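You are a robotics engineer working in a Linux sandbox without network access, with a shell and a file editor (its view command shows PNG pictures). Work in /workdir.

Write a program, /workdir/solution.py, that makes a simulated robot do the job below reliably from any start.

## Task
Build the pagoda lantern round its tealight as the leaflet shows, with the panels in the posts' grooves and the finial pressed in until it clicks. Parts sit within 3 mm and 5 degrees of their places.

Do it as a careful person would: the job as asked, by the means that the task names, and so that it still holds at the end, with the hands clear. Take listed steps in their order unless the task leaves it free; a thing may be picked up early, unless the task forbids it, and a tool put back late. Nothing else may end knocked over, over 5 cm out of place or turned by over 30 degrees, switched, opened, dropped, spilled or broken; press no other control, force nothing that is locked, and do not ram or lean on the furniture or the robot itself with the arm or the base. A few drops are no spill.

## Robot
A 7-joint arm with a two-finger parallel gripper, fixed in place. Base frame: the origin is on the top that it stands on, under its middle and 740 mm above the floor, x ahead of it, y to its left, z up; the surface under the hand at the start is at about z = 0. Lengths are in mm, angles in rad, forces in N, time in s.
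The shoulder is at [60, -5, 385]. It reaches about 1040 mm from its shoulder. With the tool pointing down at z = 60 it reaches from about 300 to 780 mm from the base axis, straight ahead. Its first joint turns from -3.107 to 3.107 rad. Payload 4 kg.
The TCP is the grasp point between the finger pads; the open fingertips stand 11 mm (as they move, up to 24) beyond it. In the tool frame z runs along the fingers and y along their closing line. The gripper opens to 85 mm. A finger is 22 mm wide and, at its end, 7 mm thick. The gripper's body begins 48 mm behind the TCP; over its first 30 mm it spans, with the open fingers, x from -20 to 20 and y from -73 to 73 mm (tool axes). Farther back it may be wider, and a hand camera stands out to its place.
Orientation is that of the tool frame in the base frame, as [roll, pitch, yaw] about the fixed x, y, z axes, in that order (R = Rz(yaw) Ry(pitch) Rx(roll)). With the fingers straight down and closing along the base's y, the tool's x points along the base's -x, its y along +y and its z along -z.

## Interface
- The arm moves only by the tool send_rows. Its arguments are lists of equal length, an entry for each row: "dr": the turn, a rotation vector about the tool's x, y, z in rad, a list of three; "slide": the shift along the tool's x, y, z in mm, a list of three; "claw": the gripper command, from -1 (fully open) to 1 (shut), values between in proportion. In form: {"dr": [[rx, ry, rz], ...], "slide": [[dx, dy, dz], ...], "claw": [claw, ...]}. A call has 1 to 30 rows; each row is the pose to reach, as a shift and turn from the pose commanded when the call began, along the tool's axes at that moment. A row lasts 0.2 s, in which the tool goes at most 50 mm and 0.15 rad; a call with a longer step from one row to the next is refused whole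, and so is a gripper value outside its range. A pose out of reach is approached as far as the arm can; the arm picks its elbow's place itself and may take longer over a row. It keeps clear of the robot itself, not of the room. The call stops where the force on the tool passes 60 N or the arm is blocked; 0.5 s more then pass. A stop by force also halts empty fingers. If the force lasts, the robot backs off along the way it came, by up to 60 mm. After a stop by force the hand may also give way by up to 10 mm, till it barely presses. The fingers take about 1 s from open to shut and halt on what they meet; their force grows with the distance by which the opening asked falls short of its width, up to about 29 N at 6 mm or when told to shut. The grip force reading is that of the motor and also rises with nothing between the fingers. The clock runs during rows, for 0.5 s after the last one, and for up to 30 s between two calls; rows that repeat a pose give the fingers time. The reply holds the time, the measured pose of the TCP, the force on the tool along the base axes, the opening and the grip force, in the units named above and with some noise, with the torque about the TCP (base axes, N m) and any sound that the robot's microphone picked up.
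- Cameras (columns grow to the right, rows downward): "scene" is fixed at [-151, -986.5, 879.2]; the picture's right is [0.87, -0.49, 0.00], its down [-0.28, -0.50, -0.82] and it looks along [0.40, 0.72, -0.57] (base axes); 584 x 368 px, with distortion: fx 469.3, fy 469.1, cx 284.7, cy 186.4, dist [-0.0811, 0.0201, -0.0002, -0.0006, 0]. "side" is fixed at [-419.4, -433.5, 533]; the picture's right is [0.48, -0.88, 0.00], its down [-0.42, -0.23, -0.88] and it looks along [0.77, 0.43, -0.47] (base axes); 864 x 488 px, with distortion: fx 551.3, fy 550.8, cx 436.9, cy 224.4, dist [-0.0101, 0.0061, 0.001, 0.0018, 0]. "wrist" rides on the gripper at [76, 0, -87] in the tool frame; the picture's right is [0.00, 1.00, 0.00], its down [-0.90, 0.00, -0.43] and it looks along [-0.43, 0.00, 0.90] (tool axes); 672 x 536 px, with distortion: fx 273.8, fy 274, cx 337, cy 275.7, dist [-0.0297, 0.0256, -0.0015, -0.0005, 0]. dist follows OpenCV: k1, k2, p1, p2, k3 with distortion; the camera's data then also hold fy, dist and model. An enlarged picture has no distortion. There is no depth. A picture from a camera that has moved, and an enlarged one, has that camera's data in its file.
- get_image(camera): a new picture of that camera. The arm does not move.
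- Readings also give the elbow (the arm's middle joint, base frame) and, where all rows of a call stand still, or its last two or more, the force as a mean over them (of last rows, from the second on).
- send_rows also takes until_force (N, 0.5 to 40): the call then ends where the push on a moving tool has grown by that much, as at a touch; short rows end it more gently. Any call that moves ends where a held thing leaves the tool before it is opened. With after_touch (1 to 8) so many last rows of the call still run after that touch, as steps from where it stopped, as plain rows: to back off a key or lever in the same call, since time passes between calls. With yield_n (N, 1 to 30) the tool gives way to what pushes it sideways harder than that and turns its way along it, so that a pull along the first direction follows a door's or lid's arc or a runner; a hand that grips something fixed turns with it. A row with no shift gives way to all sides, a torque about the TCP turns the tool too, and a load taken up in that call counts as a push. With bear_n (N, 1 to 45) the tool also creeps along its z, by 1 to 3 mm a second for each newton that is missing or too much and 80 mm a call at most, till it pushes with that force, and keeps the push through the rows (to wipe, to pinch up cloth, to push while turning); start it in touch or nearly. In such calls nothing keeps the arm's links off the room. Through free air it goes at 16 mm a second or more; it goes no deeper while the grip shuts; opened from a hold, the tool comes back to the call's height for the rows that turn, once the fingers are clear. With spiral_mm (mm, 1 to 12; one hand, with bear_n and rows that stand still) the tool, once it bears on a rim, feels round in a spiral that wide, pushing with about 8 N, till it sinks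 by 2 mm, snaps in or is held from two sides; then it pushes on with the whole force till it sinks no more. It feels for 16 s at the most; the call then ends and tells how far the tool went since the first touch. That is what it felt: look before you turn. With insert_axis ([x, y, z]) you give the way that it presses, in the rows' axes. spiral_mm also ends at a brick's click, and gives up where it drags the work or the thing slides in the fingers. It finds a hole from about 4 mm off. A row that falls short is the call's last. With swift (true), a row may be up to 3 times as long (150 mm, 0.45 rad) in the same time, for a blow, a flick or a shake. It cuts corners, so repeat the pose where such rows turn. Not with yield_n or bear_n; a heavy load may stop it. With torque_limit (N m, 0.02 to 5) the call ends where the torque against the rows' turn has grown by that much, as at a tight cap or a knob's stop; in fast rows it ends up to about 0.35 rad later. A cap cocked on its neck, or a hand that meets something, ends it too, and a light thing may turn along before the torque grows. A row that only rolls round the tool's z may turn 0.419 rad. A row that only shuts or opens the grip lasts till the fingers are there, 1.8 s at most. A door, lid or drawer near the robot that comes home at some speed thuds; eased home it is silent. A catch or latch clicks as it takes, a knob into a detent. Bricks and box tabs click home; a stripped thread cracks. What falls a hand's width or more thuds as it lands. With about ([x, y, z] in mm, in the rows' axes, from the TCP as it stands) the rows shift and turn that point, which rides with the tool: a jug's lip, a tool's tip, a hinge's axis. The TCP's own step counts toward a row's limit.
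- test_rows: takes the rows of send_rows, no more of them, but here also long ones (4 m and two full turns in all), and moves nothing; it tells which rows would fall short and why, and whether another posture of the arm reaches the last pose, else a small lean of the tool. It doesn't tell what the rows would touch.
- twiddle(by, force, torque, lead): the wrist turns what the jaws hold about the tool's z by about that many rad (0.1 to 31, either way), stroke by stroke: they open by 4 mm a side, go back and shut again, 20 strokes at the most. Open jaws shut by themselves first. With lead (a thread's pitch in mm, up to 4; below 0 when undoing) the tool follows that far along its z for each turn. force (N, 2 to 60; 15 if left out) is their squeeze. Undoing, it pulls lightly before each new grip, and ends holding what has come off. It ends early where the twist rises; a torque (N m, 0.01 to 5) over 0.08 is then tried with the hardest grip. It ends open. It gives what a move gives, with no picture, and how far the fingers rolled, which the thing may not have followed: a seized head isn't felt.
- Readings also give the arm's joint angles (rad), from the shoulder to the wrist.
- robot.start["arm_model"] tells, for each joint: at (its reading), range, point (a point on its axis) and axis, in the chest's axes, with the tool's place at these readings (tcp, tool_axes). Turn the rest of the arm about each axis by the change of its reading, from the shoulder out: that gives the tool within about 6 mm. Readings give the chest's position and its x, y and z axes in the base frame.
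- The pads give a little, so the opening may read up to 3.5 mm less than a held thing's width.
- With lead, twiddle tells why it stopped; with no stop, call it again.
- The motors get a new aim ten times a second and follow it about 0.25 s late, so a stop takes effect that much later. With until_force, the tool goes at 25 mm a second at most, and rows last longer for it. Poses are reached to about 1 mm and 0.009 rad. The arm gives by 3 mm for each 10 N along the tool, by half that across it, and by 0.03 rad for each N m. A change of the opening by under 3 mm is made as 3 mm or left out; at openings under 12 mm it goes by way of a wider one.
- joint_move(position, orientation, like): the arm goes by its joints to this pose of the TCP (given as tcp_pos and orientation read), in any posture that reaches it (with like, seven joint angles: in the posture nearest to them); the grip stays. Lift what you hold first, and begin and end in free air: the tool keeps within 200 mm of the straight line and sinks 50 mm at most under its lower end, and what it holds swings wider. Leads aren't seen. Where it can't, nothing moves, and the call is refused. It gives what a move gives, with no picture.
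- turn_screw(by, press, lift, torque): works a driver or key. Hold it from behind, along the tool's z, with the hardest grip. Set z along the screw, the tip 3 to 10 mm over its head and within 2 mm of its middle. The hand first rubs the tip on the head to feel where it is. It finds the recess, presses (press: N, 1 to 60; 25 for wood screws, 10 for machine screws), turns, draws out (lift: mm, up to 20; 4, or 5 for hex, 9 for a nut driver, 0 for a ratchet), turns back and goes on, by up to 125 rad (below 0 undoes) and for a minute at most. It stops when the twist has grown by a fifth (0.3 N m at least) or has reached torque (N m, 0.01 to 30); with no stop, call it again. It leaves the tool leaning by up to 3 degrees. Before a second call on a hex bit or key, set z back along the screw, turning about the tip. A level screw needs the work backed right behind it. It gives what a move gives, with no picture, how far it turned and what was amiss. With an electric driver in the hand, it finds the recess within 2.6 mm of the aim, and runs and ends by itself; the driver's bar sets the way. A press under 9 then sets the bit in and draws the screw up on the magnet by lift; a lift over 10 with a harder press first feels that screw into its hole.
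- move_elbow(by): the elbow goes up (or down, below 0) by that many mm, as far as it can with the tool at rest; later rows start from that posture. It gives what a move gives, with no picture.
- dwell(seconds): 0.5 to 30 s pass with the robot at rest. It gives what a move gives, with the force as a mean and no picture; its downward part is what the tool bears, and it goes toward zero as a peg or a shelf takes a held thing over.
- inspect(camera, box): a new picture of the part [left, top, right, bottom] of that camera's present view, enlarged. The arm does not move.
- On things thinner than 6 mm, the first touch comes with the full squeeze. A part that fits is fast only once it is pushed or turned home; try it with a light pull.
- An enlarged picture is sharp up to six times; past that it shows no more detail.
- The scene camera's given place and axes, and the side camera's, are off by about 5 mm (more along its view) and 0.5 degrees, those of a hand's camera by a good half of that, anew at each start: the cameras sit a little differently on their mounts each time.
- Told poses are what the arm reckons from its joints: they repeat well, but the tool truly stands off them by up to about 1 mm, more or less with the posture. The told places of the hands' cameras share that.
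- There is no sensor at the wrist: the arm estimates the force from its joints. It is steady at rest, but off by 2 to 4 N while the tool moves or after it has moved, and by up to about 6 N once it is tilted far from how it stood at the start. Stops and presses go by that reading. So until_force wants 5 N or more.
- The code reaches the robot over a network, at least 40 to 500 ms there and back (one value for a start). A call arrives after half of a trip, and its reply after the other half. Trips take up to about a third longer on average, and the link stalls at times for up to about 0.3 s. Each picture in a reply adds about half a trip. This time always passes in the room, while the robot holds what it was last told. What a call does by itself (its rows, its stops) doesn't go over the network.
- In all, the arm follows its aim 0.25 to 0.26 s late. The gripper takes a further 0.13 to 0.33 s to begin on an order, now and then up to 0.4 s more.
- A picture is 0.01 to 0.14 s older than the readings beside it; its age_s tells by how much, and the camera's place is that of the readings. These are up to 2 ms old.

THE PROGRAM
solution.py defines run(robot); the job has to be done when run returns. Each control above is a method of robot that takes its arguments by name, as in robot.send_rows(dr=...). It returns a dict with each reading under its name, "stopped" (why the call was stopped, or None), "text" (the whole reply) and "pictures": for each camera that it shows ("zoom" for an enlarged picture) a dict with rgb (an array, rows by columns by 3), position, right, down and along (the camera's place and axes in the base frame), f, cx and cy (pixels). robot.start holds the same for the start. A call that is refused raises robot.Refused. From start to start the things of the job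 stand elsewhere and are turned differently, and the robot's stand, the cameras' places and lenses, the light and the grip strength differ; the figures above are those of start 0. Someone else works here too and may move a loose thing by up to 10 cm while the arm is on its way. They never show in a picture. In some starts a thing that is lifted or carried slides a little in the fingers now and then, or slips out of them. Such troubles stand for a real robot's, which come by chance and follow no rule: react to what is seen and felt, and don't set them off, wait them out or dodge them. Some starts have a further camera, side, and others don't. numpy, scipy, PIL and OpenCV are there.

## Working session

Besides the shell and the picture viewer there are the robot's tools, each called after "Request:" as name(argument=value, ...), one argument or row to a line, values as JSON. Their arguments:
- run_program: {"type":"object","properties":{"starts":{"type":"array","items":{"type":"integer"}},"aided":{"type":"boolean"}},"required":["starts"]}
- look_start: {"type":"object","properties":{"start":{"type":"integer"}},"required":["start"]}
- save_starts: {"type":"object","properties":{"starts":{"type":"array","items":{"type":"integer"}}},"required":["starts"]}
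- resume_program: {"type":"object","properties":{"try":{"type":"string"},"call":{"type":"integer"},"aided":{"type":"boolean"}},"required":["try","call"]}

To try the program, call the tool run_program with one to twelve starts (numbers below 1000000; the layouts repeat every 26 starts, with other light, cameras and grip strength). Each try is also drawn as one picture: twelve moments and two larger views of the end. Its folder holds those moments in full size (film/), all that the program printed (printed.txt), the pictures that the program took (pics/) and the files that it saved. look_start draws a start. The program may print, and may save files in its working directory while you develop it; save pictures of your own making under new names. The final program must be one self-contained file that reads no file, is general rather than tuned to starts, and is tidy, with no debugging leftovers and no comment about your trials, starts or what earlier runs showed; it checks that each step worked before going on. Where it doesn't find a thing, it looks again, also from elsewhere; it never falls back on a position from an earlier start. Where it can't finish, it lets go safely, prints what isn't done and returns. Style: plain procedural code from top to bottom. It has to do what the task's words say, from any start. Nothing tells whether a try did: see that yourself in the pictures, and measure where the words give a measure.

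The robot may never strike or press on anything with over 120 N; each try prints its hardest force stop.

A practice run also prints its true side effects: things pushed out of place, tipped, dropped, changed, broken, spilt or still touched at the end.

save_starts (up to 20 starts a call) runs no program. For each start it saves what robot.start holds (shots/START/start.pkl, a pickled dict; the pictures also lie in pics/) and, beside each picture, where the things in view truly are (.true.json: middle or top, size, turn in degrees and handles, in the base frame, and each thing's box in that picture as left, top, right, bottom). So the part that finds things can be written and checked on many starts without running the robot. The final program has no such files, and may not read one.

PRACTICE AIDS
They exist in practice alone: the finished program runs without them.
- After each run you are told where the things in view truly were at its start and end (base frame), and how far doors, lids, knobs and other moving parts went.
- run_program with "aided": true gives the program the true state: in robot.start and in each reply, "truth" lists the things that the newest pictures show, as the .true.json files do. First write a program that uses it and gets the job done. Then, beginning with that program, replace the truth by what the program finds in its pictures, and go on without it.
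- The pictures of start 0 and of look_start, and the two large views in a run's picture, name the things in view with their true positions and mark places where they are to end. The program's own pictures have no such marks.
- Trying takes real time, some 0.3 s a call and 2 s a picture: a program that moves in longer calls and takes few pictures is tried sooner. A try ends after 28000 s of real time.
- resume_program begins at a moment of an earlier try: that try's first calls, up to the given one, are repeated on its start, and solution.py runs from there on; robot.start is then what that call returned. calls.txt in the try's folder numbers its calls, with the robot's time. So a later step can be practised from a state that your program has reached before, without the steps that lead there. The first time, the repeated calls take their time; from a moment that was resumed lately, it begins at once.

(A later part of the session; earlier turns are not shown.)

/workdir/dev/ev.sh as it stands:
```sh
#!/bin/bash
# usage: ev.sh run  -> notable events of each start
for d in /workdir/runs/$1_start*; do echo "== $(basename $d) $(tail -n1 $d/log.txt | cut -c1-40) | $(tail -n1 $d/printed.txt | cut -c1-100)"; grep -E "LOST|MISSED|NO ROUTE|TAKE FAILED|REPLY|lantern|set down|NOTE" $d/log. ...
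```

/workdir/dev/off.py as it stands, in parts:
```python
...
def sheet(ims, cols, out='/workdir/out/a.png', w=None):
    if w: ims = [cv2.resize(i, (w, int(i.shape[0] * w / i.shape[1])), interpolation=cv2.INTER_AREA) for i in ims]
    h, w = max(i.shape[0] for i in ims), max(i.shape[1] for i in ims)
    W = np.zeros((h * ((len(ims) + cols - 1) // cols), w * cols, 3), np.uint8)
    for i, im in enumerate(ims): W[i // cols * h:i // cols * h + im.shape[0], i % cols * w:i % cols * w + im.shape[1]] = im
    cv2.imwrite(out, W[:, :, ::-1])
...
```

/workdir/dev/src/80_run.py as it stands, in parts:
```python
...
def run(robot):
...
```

```bash
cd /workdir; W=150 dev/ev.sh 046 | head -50
```

```text
== 046_start89 [506 1144 86] END rss 418 | The lantern is built and the finial clicked.
[145 316 35] lantern [ 33.51 330.31 -0.43 -0.06 -0.04 49.33] 1.0
[250 540 50] MISSED post 15.66 feeling
[276 599 54] MISSED panel 100.33 feeling
[306 666 59] MISSED panel 95.21 feeling
[361 800 68] REPLY send_rows stopped in row 5: the held thing left the tool; the commanded pose is now the measured one {}
[361 803 68] LOST large roof [411.6 88.1 221.3 179.96 4.23 -2.81] true None
[461 1042 83] set down 0.69
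== 046_start90 [358 837 67] END rss 423 | The lantern is built and the finial clicked.
== 046_start91 [452 1072 89] END rss 417 | The lantern is built and the finial clicked.
[153 362 43] REPLY send_rows stopped in row 8: the held thing left the tool; the commanded pose is now the measured one {}
[153 364 43] LOST post [ 588.2 101.7 154.7 -179.88 -0.24 45.45] true None
[240 567 55] MISSED post 16.63 feeling
[262 617 59] MISSED panel 97.49 feeling
[302 714 66] MISSED panel 99.91 feeling
[325 770 71] MISSED panel 100.1 feeling
[406 953 82] REPLY send_rows stopped in row 18: the held thing left the tool; the commanded pose is now the measured one {'heard': 'thud'}
[406 957 82] LOST finial [ 421.1 -126.7 278.5 -179.93 -0.31 -75.78] true None
== 046_start92 [376 866 68] END rss 410 | The lantern is built and the finial clicked.
[251 563 52] MISSED panel 99.51 feeling
== 046_start93 [439 1027 102] END rss 459 | The lantern is built and the finial clicked.
[213 473 49] MISSED panel 99.8 feeling
[271 619 59] MISSED panel 6.24 feeling
[277 631 60] MISSED panel 102.38 
[360 852 91] MISSED upper storey 10.37 feeling
[412 966 98] MISSED finial 8.85 
[418 977 100] MISSED finial 9.71 
== 046_start94 [470 1104 93] END rss 431 | The lantern is built and the finial clicked.
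[152 346 40] MISSED post 16.05 feeling
[249 576 53] MISSED panel 100.28 feeling
[292 673 58] REPLY send_rows stopped in row 5: the held thing left the tool; the commanded pose is now the measured one {}
[292 675 58] LOST large roof [ 444.4 33.4 197.2 -179.58 1.21 -26.39] true None
[383 881 71] REPLY send_rows stopped in row 4: the held thing left the tool; the commanded pose is now the measured one {}
[383 882 71] LOST finial [ 264.9 -280.6 139. -179.6 29.33 -89.4 ] true None
[418 974 86] REPLY send_rows stopped in row 26: the held thing left the tool; the commanded pose is now the measured one {'heard': 'thud'}
[418 980 86] LOST finial [393.9 -58.7 320.1 179.7 -0.06 22.68] true None
== 046_start95 [409 954 79] END rss 422 | The lantern is built and the finial clicked.
[141 321 41] MISSED post 15.52 feeling
[164 372 45] MISSED post 15.44 
[327 760 67] REPLY send_rows stopped in row 4: the held thing left the tool; the commanded pose is now the measured one {}
[327 762 67] LOST small roof [ 204. -241.4 190.3 179.82 11.03 -18.79] true None
```

Request:
run_program(
  starts=[96,97,98,99,100,101,102,103],
)

```text
start 96: the program ran to its end; ended at 880 s after 354 calls; force stops 0; side effects: none; picture: runs/047_start96/film.png
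truly, at the start (base frame, mm): lantern plinth middle [358.0, -9.0, 12.0], turned 88.0 degrees; battery tealight middle [416.0, -126.0, 17.0], turned -18.0 degrees; grooved post middle [345.0, 351.0, 66.0], turned -90.0 degrees; fretwork panel middle [185.0, 336.0, 57.0], turned -90.0 degrees; grooved post middle [345.0, 297.0, 66.0], turned -90.0 degrees; fretwork panel middle [185.0, 224.0, 57.0], turned -90.0 degrees; grooved post middle [345.0, 243.0, 66.0], turned -90.0 degrees; fretwork panel middle [265.0, 336.0, 57.0], turned -90.0 degrees; grooved post middle [345.0, 189.0, 66.0], turned -90.0 degrees; fretwork panel middle [265.0, 224.0, 57.0], turned -90.0 degrees; large roof middle [118.0, -244.0, 27.0], turned -93.0 degrees; upper storey middle [530.0, -296.0, 25.0], turned -82.0 degrees; small roof middle [259.0, -507.0, 23.0], turned 31.0 degrees; brass finial middle [273.0, -168.0, 10.0], turned -122.0 degrees; leaflet middle [529.0, 368.0, 133.0], turned -104.0 degrees
truly, at the end (base frame, mm): lantern plinth middle [358.0, -9.0, 12.0], turned 88.0 degrees; battery tealight middle [358.0, -9.0, 35.0], turned 2.0 degrees; grooved post middle [401.0, -55.0, 66.0], turned 88.0 degrees; fretwork panel middle [361.0, 35.0, 73.0], turned 177.0 degrees; grooved post middle [404.0, 33.0, 66.0], turned 88.0 degrees; fretwork panel middle [314.0, -7.0, 73.0], turned -92.0 degrees; grooved post middle [316.0, 37.0, 66.0], turned 88.0 degrees; fretwork panel middle [357.0, -54.0, 73.0], turned 178.0 degrees; grooved post middle [313.0, -51.0, 66.0], turned -2.0 degrees; fretwork panel middle [403.0, -10.0, 73.0], turned -92.0 degrees; large roof middle [359.0, -10.0, 144.0], turned -2.0 degrees; upper storey middle [360.0, -10.0, 187.0], turned -92.0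 degrees; small roof middle [360.0, -10.0, 228.0], turned 88.0 degrees; brass finial middle [360.0, -10.0, 264.0], turned 103.0 degrees
The lantern is built and the finial clicked.

start 97: the program ran to its end; ended at 829 s after 362 calls; force stops 0; side effects: none; picture: runs/047_start97/film.png
truly, at the start (base frame, mm): lantern plinth middle [282.0, 183.0, 12.0], turned 166.0 degrees; battery tealight middle [433.0, -373.0, 17.0], turned -120.0 degrees; grooved post middle [295.0, 551.0, 66.0], turned -90.0 degrees; fretwork panel middle [135.0, 536.0, 57.0], turned -90.0 degrees; grooved post middle [295.0, 497.0, 66.0], turned -90.0 degrees; fretwork panel middle [135.0, 424.0, 57.0], turned -90.0 degrees; grooved post middle [295.0, 443.0, 66.0], turned -90.0 degrees; fretwork panel middle [215.0, 536.0, 57.0], turned -90.0 degrees; grooved post middle [295.0, 389.0, 66.0], turned -90.0 degrees; fretwork panel middle [215.0, 424.0, 57.0], turned -90.0 degrees; large roof middle [231.0, -40.0, 27.0], turned -63.0 degrees; upper storey middle [471.0, -203.0, 25.0], turned -179.0 degrees; small roof middle [75.0, -326.0, 23.0], turned -129.0 degrees; brass finial middle [383.0, -71.0, 10.0], turned -117.0 degrees; leaflet middle [576.0, 448.0, 133.0], turned -89.0 degrees
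truly, at the end (base frame, mm): lantern plinth middle [282.0, 183.0, 12.0], turned 166.0 degrees; battery tealight middle [283.0, 183.0, 35.0], turned 90.0 degrees; grooved post middle [315.0, 130.0, 66.0], turned 166.0 degrees; fretwork panel middle [239.0, 194.0, 73.0], turned -104.0 degrees; grooved post middle [229.0, 151.0, 66.0], turned -104.0 degrees; fretwork panel middle [293.0, 225.0, 73.0], turned 166.0 degrees; grooved post middle [250.0, 236.0, 66.0], turned -104.0 degrees; fretwork panel middle [272.0, 140.0, 73.0], turned 166.0 degrees; grooved post middle [336.0, 215.0, 66.0], turned -104.0 degrees; fretwork panel middle [325.0, 172.0, 73.0], turned -104.0 degrees; large roof middle [283.0, 182.0, 144.0], turned -14.0 degrees; upper storey middle [283.0, 181.0, 187.0], turned -104.0 degrees; small roof middle [283.0, 181.0, 228.0], turned 76.0 degrees; brass finial middle [283.0, 181.0, 264.0], turned -96.0 degrees
The lantern is built and the finial clicked.

start 98: the program ran to its end; ended at 1021 s after 397 calls; force stops 0; side effects: none; picture: runs/047_start98/film.png
truly, at the start (base frame, mm): lantern plinth middle [101.0, 375.0, 12.0], turned 169.0 degrees; battery tealight middle [334.0, -54.0, 17.0], turned 138.0 degrees; grooved post middle [345.0, 651.0, 66.0], turned -90.0 degrees; fretwork panel middle [185.0, 636.0, 57.0], turned -90.0 degrees; grooved post middle [345.0, 597.0, 66.0], turned -90.0 degrees; fretwork panel middle [185.0, 524.0, 57.0], turned -90.0 degrees; grooved post middle [345.0, 543.0, 66.0], turned -90.0 degrees; fretwork panel middle [265.0, 636.0, 57.0], turned -90.0 degrees; grooved post middle [345.0, 489.0, 66.0], turned -90.0 degrees; fretwork panel middle [265.0, 524.0, 57.0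], turned -90.0 degrees; large roof middle [284.0, 156.0, 27.0], turned 17.0 degrees; upper storey middle [552.0, -73.0, 25.0], turned -161.0 degrees; small roof middle [143.0, -202.0, 23.0], turned -103.0 degrees; brass finial middle [470.0, 50.0, 10.0], turned -105.0 degrees; leaflet middle [526.0, 528.0, 133.0], turned -77.0 degrees
truly, at the end (base frame, mm): lantern plinth middle [101.0, 375.0, 12.0], turned 169.0 degrees; battery tealight middle [101.0, 374.0, 35.0], turned -113.0 degrees; grooved post middle [50.0, 341.0, 66.0], turned 168.0 degrees; fretwork panel middle [93.0, 332.0, 73.0], turned -11.0 degrees; grooved post middle [136.0, 324.0, 66.0], turned 169.0 degrees; fretwork panel middle [109.0, 419.0, 73.0], turned -11.0 degrees; grooved post middle [66.0, 427.0, 66.0], turned 169.0 degrees; fretwork panel middle [144.0, 367.0, 73.0], turned -101.0 degrees; grooved post middle [153.0, 410.0, 66.0], turned -101.0 degrees; fretwork panel middle [58.0, 384.0, 73.0], turned -101.0 degrees; large roof middle [102.0, 375.0, 144.0], turned 169.0 degrees; upper storey middle [101.0, 375.0, 187.0], turned -101.0 degrees; small roof middle [101.0, 374.0, 228.0], turned 78.0 degrees; brass finial middle [101.0, 374.0, 264.0], turned -50.0 degrees
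The lantern is built and the finial clicked.

start 99: the program ran to its end; ended at 906 s after 373 calls; force stops 0; side effects: none; picture: runs/047_start99/film.png
truly, at the start (base frame, mm): lantern plinth middle [412.0, 248.0, 12.0], turned 164.0 degrees; battery tealight middle [311.0, -203.0, 17.0], turned -49.0 degrees; grooved post middle [775.0, 287.0, 66.0], turned -135.0 degrees; fretwork panel middle [651.0, 390.0, 57.0], turned -135.0 degrees; grooved post middle [737.0, 249.0, 66.0], turned -135.0 degrees; fretwork panel middle [572.0, 310.0, 57.0], turned -135.0 degrees; grooved post middle [699.0, 211.0, 66.0], turned -135.0 degrees; fretwork panel middle [708.0, 333.0, 57.0], turned -135.0 degrees; grooved post middle [660.0, 173.0, 66.0], turned -135.0 degrees; fretwork panel middle [629.0, 254.0, 57.0], turned -135.0 degrees; large roof middle [525.0, -132.0, 27.0], turned 46.0 degrees; upper storey middle [453.0, -265.0, 25.0], turned -178.0 degrees; small roof middle [141.0, -335.0, 23.0], turned -147.0 degrees; brass finial middle [267.0, -161.0, 10.0], turned -137.0 degrees
truly, at the end (base frame, mm): lantern plinth middle [412.0, 248.0, 12.0], turned 164.0 degrees; grooved post middle [442.0, 194.0, 66.0], turned 74.0 degrees; fretwork panel middle [425.0, 291.0, 73.0], turned 163.0 degrees; grooved post middle [357.0, 218.0, 66.0], turned 164.0 degrees; fretwork panel middle [455.0, 236.0, 73.0], turned -106.0 degrees; grooved post middle [467.0, 278.0, 66.0], turned 164.0 degrees; fretwork panel middle [399.0, 206.0, 73.0], turned -16.0 degrees; grooved post middle [383.0, 303.0, 66.0], turned -107.0 degrees; fretwork panel middle [370.0, 261.0, 73.0], turned -107.0 degrees; large roof middle [412.0, 249.0,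 144.0], turned 164.0 degrees; upper storey middle [412.0, 248.0, 187.0], turned -106.0 degrees; small roof middle [411.0, 248.0, 228.0], turned -15.0 degrees; brass finial middle [411.0, 248.0, 264.0], turned -46.0 degrees
The lantern is built and the finial clicked.

start 100: the program ran to its end; ended at 825 s after 344 calls; force stops 0; side effects: none; picture: runs/047_start100/film.png
truly, at the start (base frame, mm): lantern plinth middle [375.0, 54.0, 12.0], turned -129.0 degrees; battery tealight middle [314.0, -60.0, 17.0], turned 178.0 degrees; grooved post middle [669.0, 181.0, 66.0], turned -135.0 degrees; fretwork panel middle [545.0, 284.0, 57.0], turned -135.0 degrees; grooved post middle [631.0, 143.0, 66.0], turned -135.0 degrees; fretwork panel middle [466.0, 204.0, 57.0], turned -135.0 degrees; grooved post middle [593.0, 105.0, 66.0], turned -135.0 degrees; fretwork panel middle [602.0, 227.0, 57.0], turned -135.0 degrees; grooved post middle [554.0, 66.0, 66.0], turned -135.0 degrees; fretwork panel middle [523.0, 148.0, 57.0], turned -135.0 degrees; large roof middle [289.0, -207.0, 27.0], turned 45.0 degrees; upper storey middle [363.0, -404.0, 25.0], turned 28.0 degrees; small roof middle [57.0, -440.0, 23.0], turned 51.0 degrees; brass finial middle [180.0, -281.0, 10.0], turned -26.0 degrees; leaflet middle [689.0, -49.0, 133.0], turned -123.0 degrees
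truly, at the end (base frame, mm): lantern plinth middle [375.0, 54.0, 12.0], turned -129.0 degrees; battery tealight middle [375.0, 54.0, 35.0], turned -154.0 degrees; grooved post middle [313.0, 48.0, 66.0], turned 141.0 degrees; fretwork panel middle [404.0, 88.0, 73.0], turned 141.0 degrees; grooved post middle [381.0, -8.0, 66.0], turned 51.0 degrees; fretwork panel middle [341.0, 83.0, 73.0], turned -130.0 degrees; grooved post middle [369.0, 116.0, 66.0], turned 140.0 degrees; fretwork panel middle [409.0, 27.0, 73.0], turned -130.0 degrees; grooved post middle [437.0, 60.0, 66.0], turned 141.0 degrees; fretwork panel middle [348.0, 20.0, 73.0], turned 141.0 degrees; large roof middle [375.0, 54.0, 144.0], turned 141.0 degrees; upper storey middle [376.0, 54.0, 187.0], turned 141.0 degrees; small roof middle [375.0, 54.0, 228.0], turned 140.0 degrees; brass finial middle [375.0, 54.0, 264.0], turned 110.0 degrees; leaflet middle [689.0, -49.0, 133.0], turned -123.0 degrees
The lantern is built and the finial clicked.

start 101: the program ran to its end; ended at 823 s after 351 calls; force stops 0; side effects: none; picture: runs/047_start101/film.png
truly, at the start (base frame, mm): lantern plinth middle [376.0, -138.0, 12.0], turned -147.0 degrees; battery tealight middle [226.0, -119.0, 17.0], turned -31.0 degrees; grooved post middle [570.0, -351.0, 66.0], turned 135.0 degrees; fretwork panel middle [672.0, -227.0, 57.0], turned 135.0 degrees; grooved post middle [532.0, -313.0, 66.0], turned 135.0 degrees; fretwork panel middle [593.0, -148.0, 57.0], turned 135.0 degrees; grooved post middle [494.0, -274.0, 66.0], turned 135.0 degrees; fretwork panel middle [616.0, -284.0, 57.0], turned 135.0 degrees; grooved post middle [455.0, -236.0, 66.0], turned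 135.0 degrees; fretwork panel middle [537.0, -204.0, 57.0], turned 135.0 degrees; large roof middle [306.0, 148.0, 27.0], turned 145.0 degrees; upper storey middle [-4.0, 308.0, 25.0], turned 73.0 degrees; small roof middle [158.0, 376.0, 23.0], turned 105.0 degrees; brass finial middle [142.0, 64.0, 10.0], turned 81.0 degrees; leaflet middle [387.0, -456.0, 133.0], turned 138.0 degrees
truly, at the end (base frame, mm): lantern plinth middle [377.0, -138.0, 12.0], turned -147.0 degrees; battery tealight middle [376.0, -137.0, 35.0], turned 2.0 degrees; grooved post middle [316.0, -125.0, 66.0], turned 123.0 degrees; fretwork panel middle [401.0, -174.0, 73.0], turned -147.0 degrees; grooved post middle [364.0, -199.0, 66.0], turned 123.0 degrees; fretwork panel middle [352.0, -100.0, 73.0], turned -147.0 degrees; grooved post middle [389.0, -76.0, 66.0], turned 123.0 degrees; fretwork panel middle [414.0, -114.0, 73.0], turned 123.0 degrees; grooved post middle [438.0, -150.0, 66.0], turned 123.0 degrees; fretwork panel middle [339.0, -162.0, 73.0], turned 123.0 degrees; large roof middle [377.0, -137.0, 144.0], turned -57.0 degrees; upper storey middle [377.0, -137.0, 187.0], turned -57.0 degrees; small roof middle [376.0, -137.0, 228.0], turned -57.0 degrees; brass finial middle [376.0, -137.0, 264.0], turned -117.0 degrees
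The lantern is built and the finial clicked.

start 102: the program ran to its end; ended at 844 s after 353 calls; force stops 0; side effects: none; picture: runs/047_start102/film.png
truly, at the start (base frame, mm): lantern plinth middle [512.0, 59.0, 12.0], turned -162.0 degrees; battery tealight middle [344.0, -34.0, 17.0], turned 2.0 degrees; grooved post middle [570.0, -351.0, 66.0], turned 135.0 degrees; fretwork panel middle [672.0, -227.0, 57.0], turned 135.0 degrees; grooved post middle [532.0, -313.0, 66.0], turned 135.0 degrees; fretwork panel middle [593.0, -148.0, 57.0], turned 135.0 degrees; grooved post middle [494.0, -274.0, 66.0], turned 135.0 degrees; fretwork panel middle [616.0, -284.0, 57.0], turned 135.0 degrees; grooved post middle [455.0, -236.0, 66.0], turned 135.0 degrees; fretwork panel middle [537.0, -204.0, 57.0], turned 135.0 degrees; large roof middle [203.0, 227.0, 27.0], turned 134.0 degrees; upper storey middle [199.0, -105.0, 25.0], turned -170.0 degrees; small roof middle [103.0, 431.0, 23.0], turned 106.0 degrees; brass finial middle [304.0, 151.0, 10.0], turned -117.0 degrees; leaflet middle [366.0, -459.0, 133.0], turned 122.0 degrees
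truly, at the end (base frame, mm): lantern plinth middle [512.0, 59.0, 12.0], turned -162.0 degrees; battery tealight middle [512.0, 59.0, 35.0], turned 20.0 degrees; grooved post middle [457.0, 87.0, 66.0], turned -162.0 degrees; fretwork panel middle [526.0, 16.0, 73.0], turned -162.0 degrees; grooved post middle [541.0, 114.0, 66.0], turned -162.0 degrees; fretwork panel middle [555.0, 72.0, 73.0], turned 108.0 degrees; grooved post middle [484.0, 3.0, 66.0], turned -162.0 degrees; fretwork panel middle [498.0, 100.0, 73.0], turned -162.0 degrees; grooved post middle [568.0, 31.0, 66.0], turned -162.0 degrees; fretwork panel middle [471.0, 45.0, 73.0], turned 108.0 degrees; large roof middle [512.0, 60.0, 144.0], turned -162.0 degrees; upper storey middle [513.0, 59.0, 187.0], turned 108.0 degrees; small roof middle [513.0, 60.0, 228.0], turned 18.0 degrees; brass finial middle [513.0, 60.0, 264.0], turned 125.0 degrees
The lantern is built and the finial clicked.

start 103: the program ran to its end; ended at 827 s after 368 calls; force stops 0; side effects: none; picture: runs/047_start103/film.png
truly, at the start (base frame, mm): lantern plinth middle [271.0, 291.0, 12.0], turned -66.0 degrees; battery tealight middle [274.0, -126.0, 17.0], turned 172.0 degrees; grooved post middle [345.0, 651.0, 66.0], turned -90.0 degrees; fretwork panel middle [185.0, 636.0, 57.0], turned -90.0 degrees; grooved post middle [345.0, 597.0, 66.0], turned -90.0 degrees; fretwork panel middle [185.0, 524.0, 57.0], turned -90.0 degrees; grooved post middle [345.0, 543.0, 66.0], turned -90.0 degrees; fretwork panel middle [265.0, 636.0, 57.0], turned -90.0 degrees; grooved post middle [345.0, 489.0, 66.0], turned -90.0 degrees; fretwork panel middle [265.0, 524.0, 57.0], turned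 -90.0 degrees; large roof middle [200.0, -1.0, 27.0], turned -91.0 degrees; upper storey middle [404.0, 42.0, 25.0], turned 110.0 degrees; small roof middle [138.0, -237.0, 23.0], turned -80.0 degrees; brass finial middle [309.0, 152.0, 10.0], turned -146.0 degrees; leaflet middle [523.0, 672.0, 133.0], turned -86.0 degrees
truly, at the end (base frame, mm): lantern plinth middle [271.0, 291.0, 12.0], turned -66.0 degrees; battery tealight middle [270.0, 290.0, 35.0], turned -120.0 degrees; grooved post middle [249.0, 232.0, 66.0], turned 114.0 degrees; fretwork panel middle [289.0, 250.0, 73.0], turned -155.0 degrees; grooved post middle [329.0, 269.0, 66.0], turned -156.0 degrees; fretwork panel middle [311.0, 309.0, 73.0], turned -66.0 degrees; grooved post middle [293.0, 349.0, 66.0], turned -156.0 degrees; fretwork panel middle [231.0, 272.0, 73.0], turned -66.0 degrees; grooved post middle [213.0, 313.0, 66.0], turned -156.0 degrees; fretwork panel middle [253.0, 331.0, 73.0], turned -156.0 degrees; large roof middle [271.0, 290.0, 144.0], turned -66.0 degrees; upper storey middle [271.0, 290.0, 187.0], turned 114.0 degrees; small roof middle [271.0, 290.0, 228.0], turned 24.0 degrees; brass finial middle [271.0, 290.0, 264.0], turned -29.0 degrees
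The lantern is built and the finial clicked.
```

```bash
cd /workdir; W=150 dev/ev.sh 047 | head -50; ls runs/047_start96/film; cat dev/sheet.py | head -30
```

```text
== 047_start100 [344 825 63] END rss 425 | The lantern is built and the finial clicked.
== 047_start101 [351 822 65] END rss 430 | The lantern is built and the finial clicked.
== 047_start102 [353 844 66] END rss 433 | The lantern is built and the finial clicked.
== 047_start103 [368 827 70] END rss 417 | The lantern is built and the finial clicked.
[188 405 46] MISSED post 16.35 feeling
[262 577 58] MISSED panel 99.48 feeling
[304 673 64] MISSED upper storey 9.76 feeling
== 047_start96 [354 880 65] END rss 430 | The lantern is built and the finial clicked.
== 047_start97 [362 828 68] END rss 424 | The lantern is built and the finial clicked.
[330 754 65] set down 0.54
== 047_start98 [397 1021 67] END rss 413 | The lantern is built and the finial clicked.
[280 717 54] MISSED panel 99.66 feeling
[330 847 60] MISSED upper storey 9.92 feeling
== 047_start99 [373 906 71] END rss 421 | The lantern is built and the finial clicked.
[237 568 53] MISSED panel 99.48 feeling
[262 631 58] MISSED panel 99.12 feeling
[308 747 64] MISSED upper storey 9.81 feeling
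00_0s.png
01_39s.png
02_70s.png
03_114s.png
04_149s.png
05_216s.png
06_270s.png
07_381s.png
08_477s.png
09_659s.png
10_774s.png
11_880s.png
import sys, glob
from PIL import Image, ImageDraw
# usage: sheet.py out cols width files...
out, cols, w = sys.argv[1], int(sys.argv[2]), int(sys.argv[3]); fs = sys.argv[4:]
ims = [Image.open(f).convert('RGB') for f in fs]
ims = [im.resize((w, int(im.height * w / im.width)), Image.LANCZOS) for im in ims]
h = max(im.height for im in ims)
W = Image.new('RGB', (cols * w, h * ((len(ims) + cols - 1) // cols)))
for i, (im, f) in enumerate(zip(ims, fs)):
    ImageDraw.Draw(im).text((3, 3), '/'.join(f.split('/')[-3::2]), fill=(255, 255, 0))
    W.paste(im, (i % cols * w, i // cols * h))
W.save(out)
```

View /workdir/runs/047_start99/film.png

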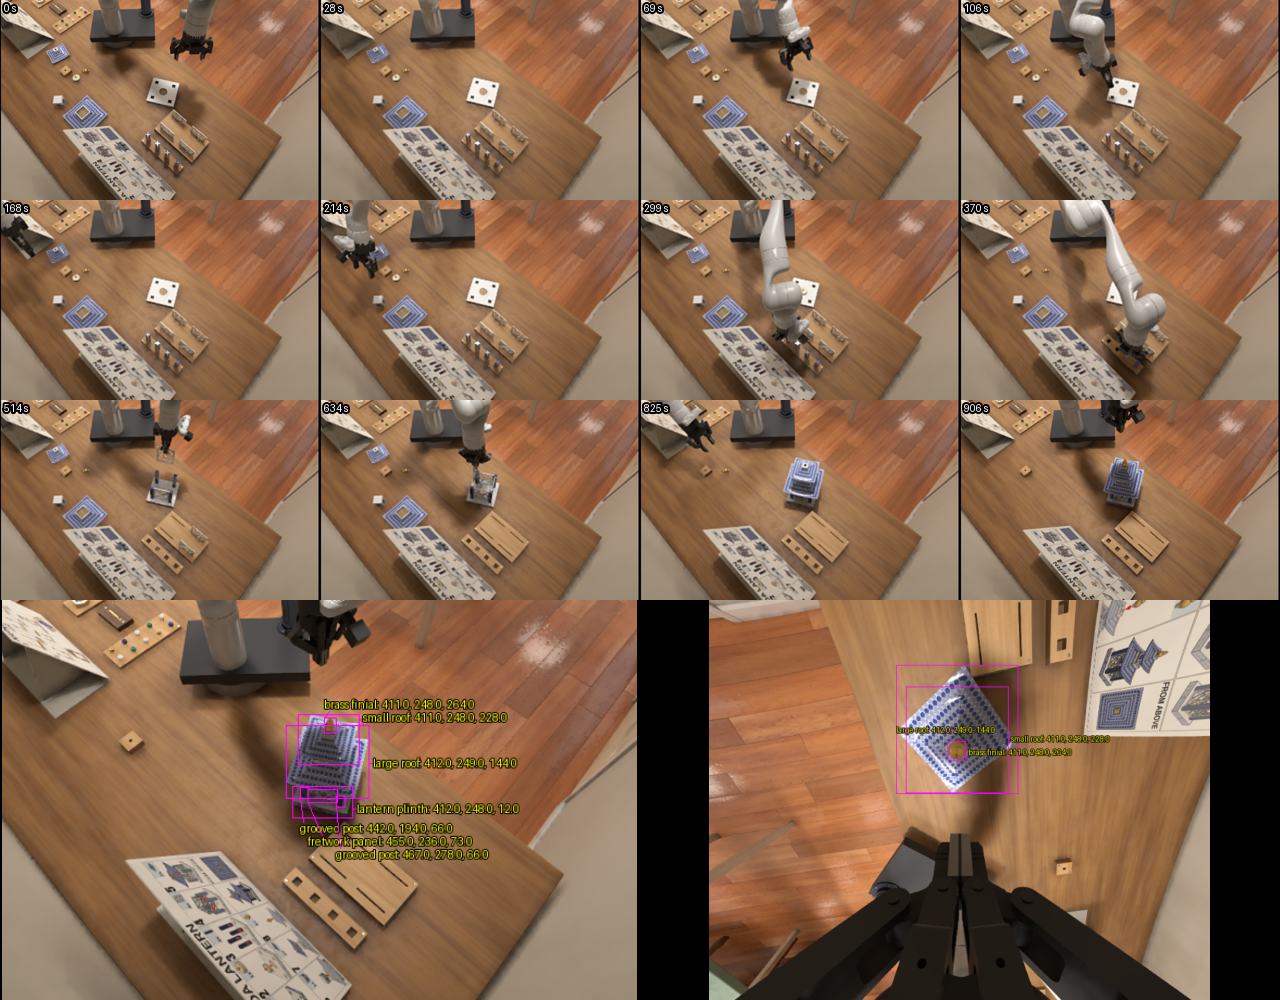

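```bash
cd /workdir; cat > dev/ends.sh <<'EOF'
#!/bin/bash
# usage: ends.sh out run... : first and last frame of each try
out=$1; shift; files=""
for r in "$@"; do for d in runs/${r}_start*; do files="$files $(ls $d/film/*.png | head -1) $(ls $d/film/*.png | tail -1)"; done; done
python3 dev/sheet.py $out 6 300 $files
EOF
chmod +x dev/ends.sh; dev/ends.sh out/e1.png 046 047; dev/ends.sh out/e2.png 045
```

```text
(no output)
```

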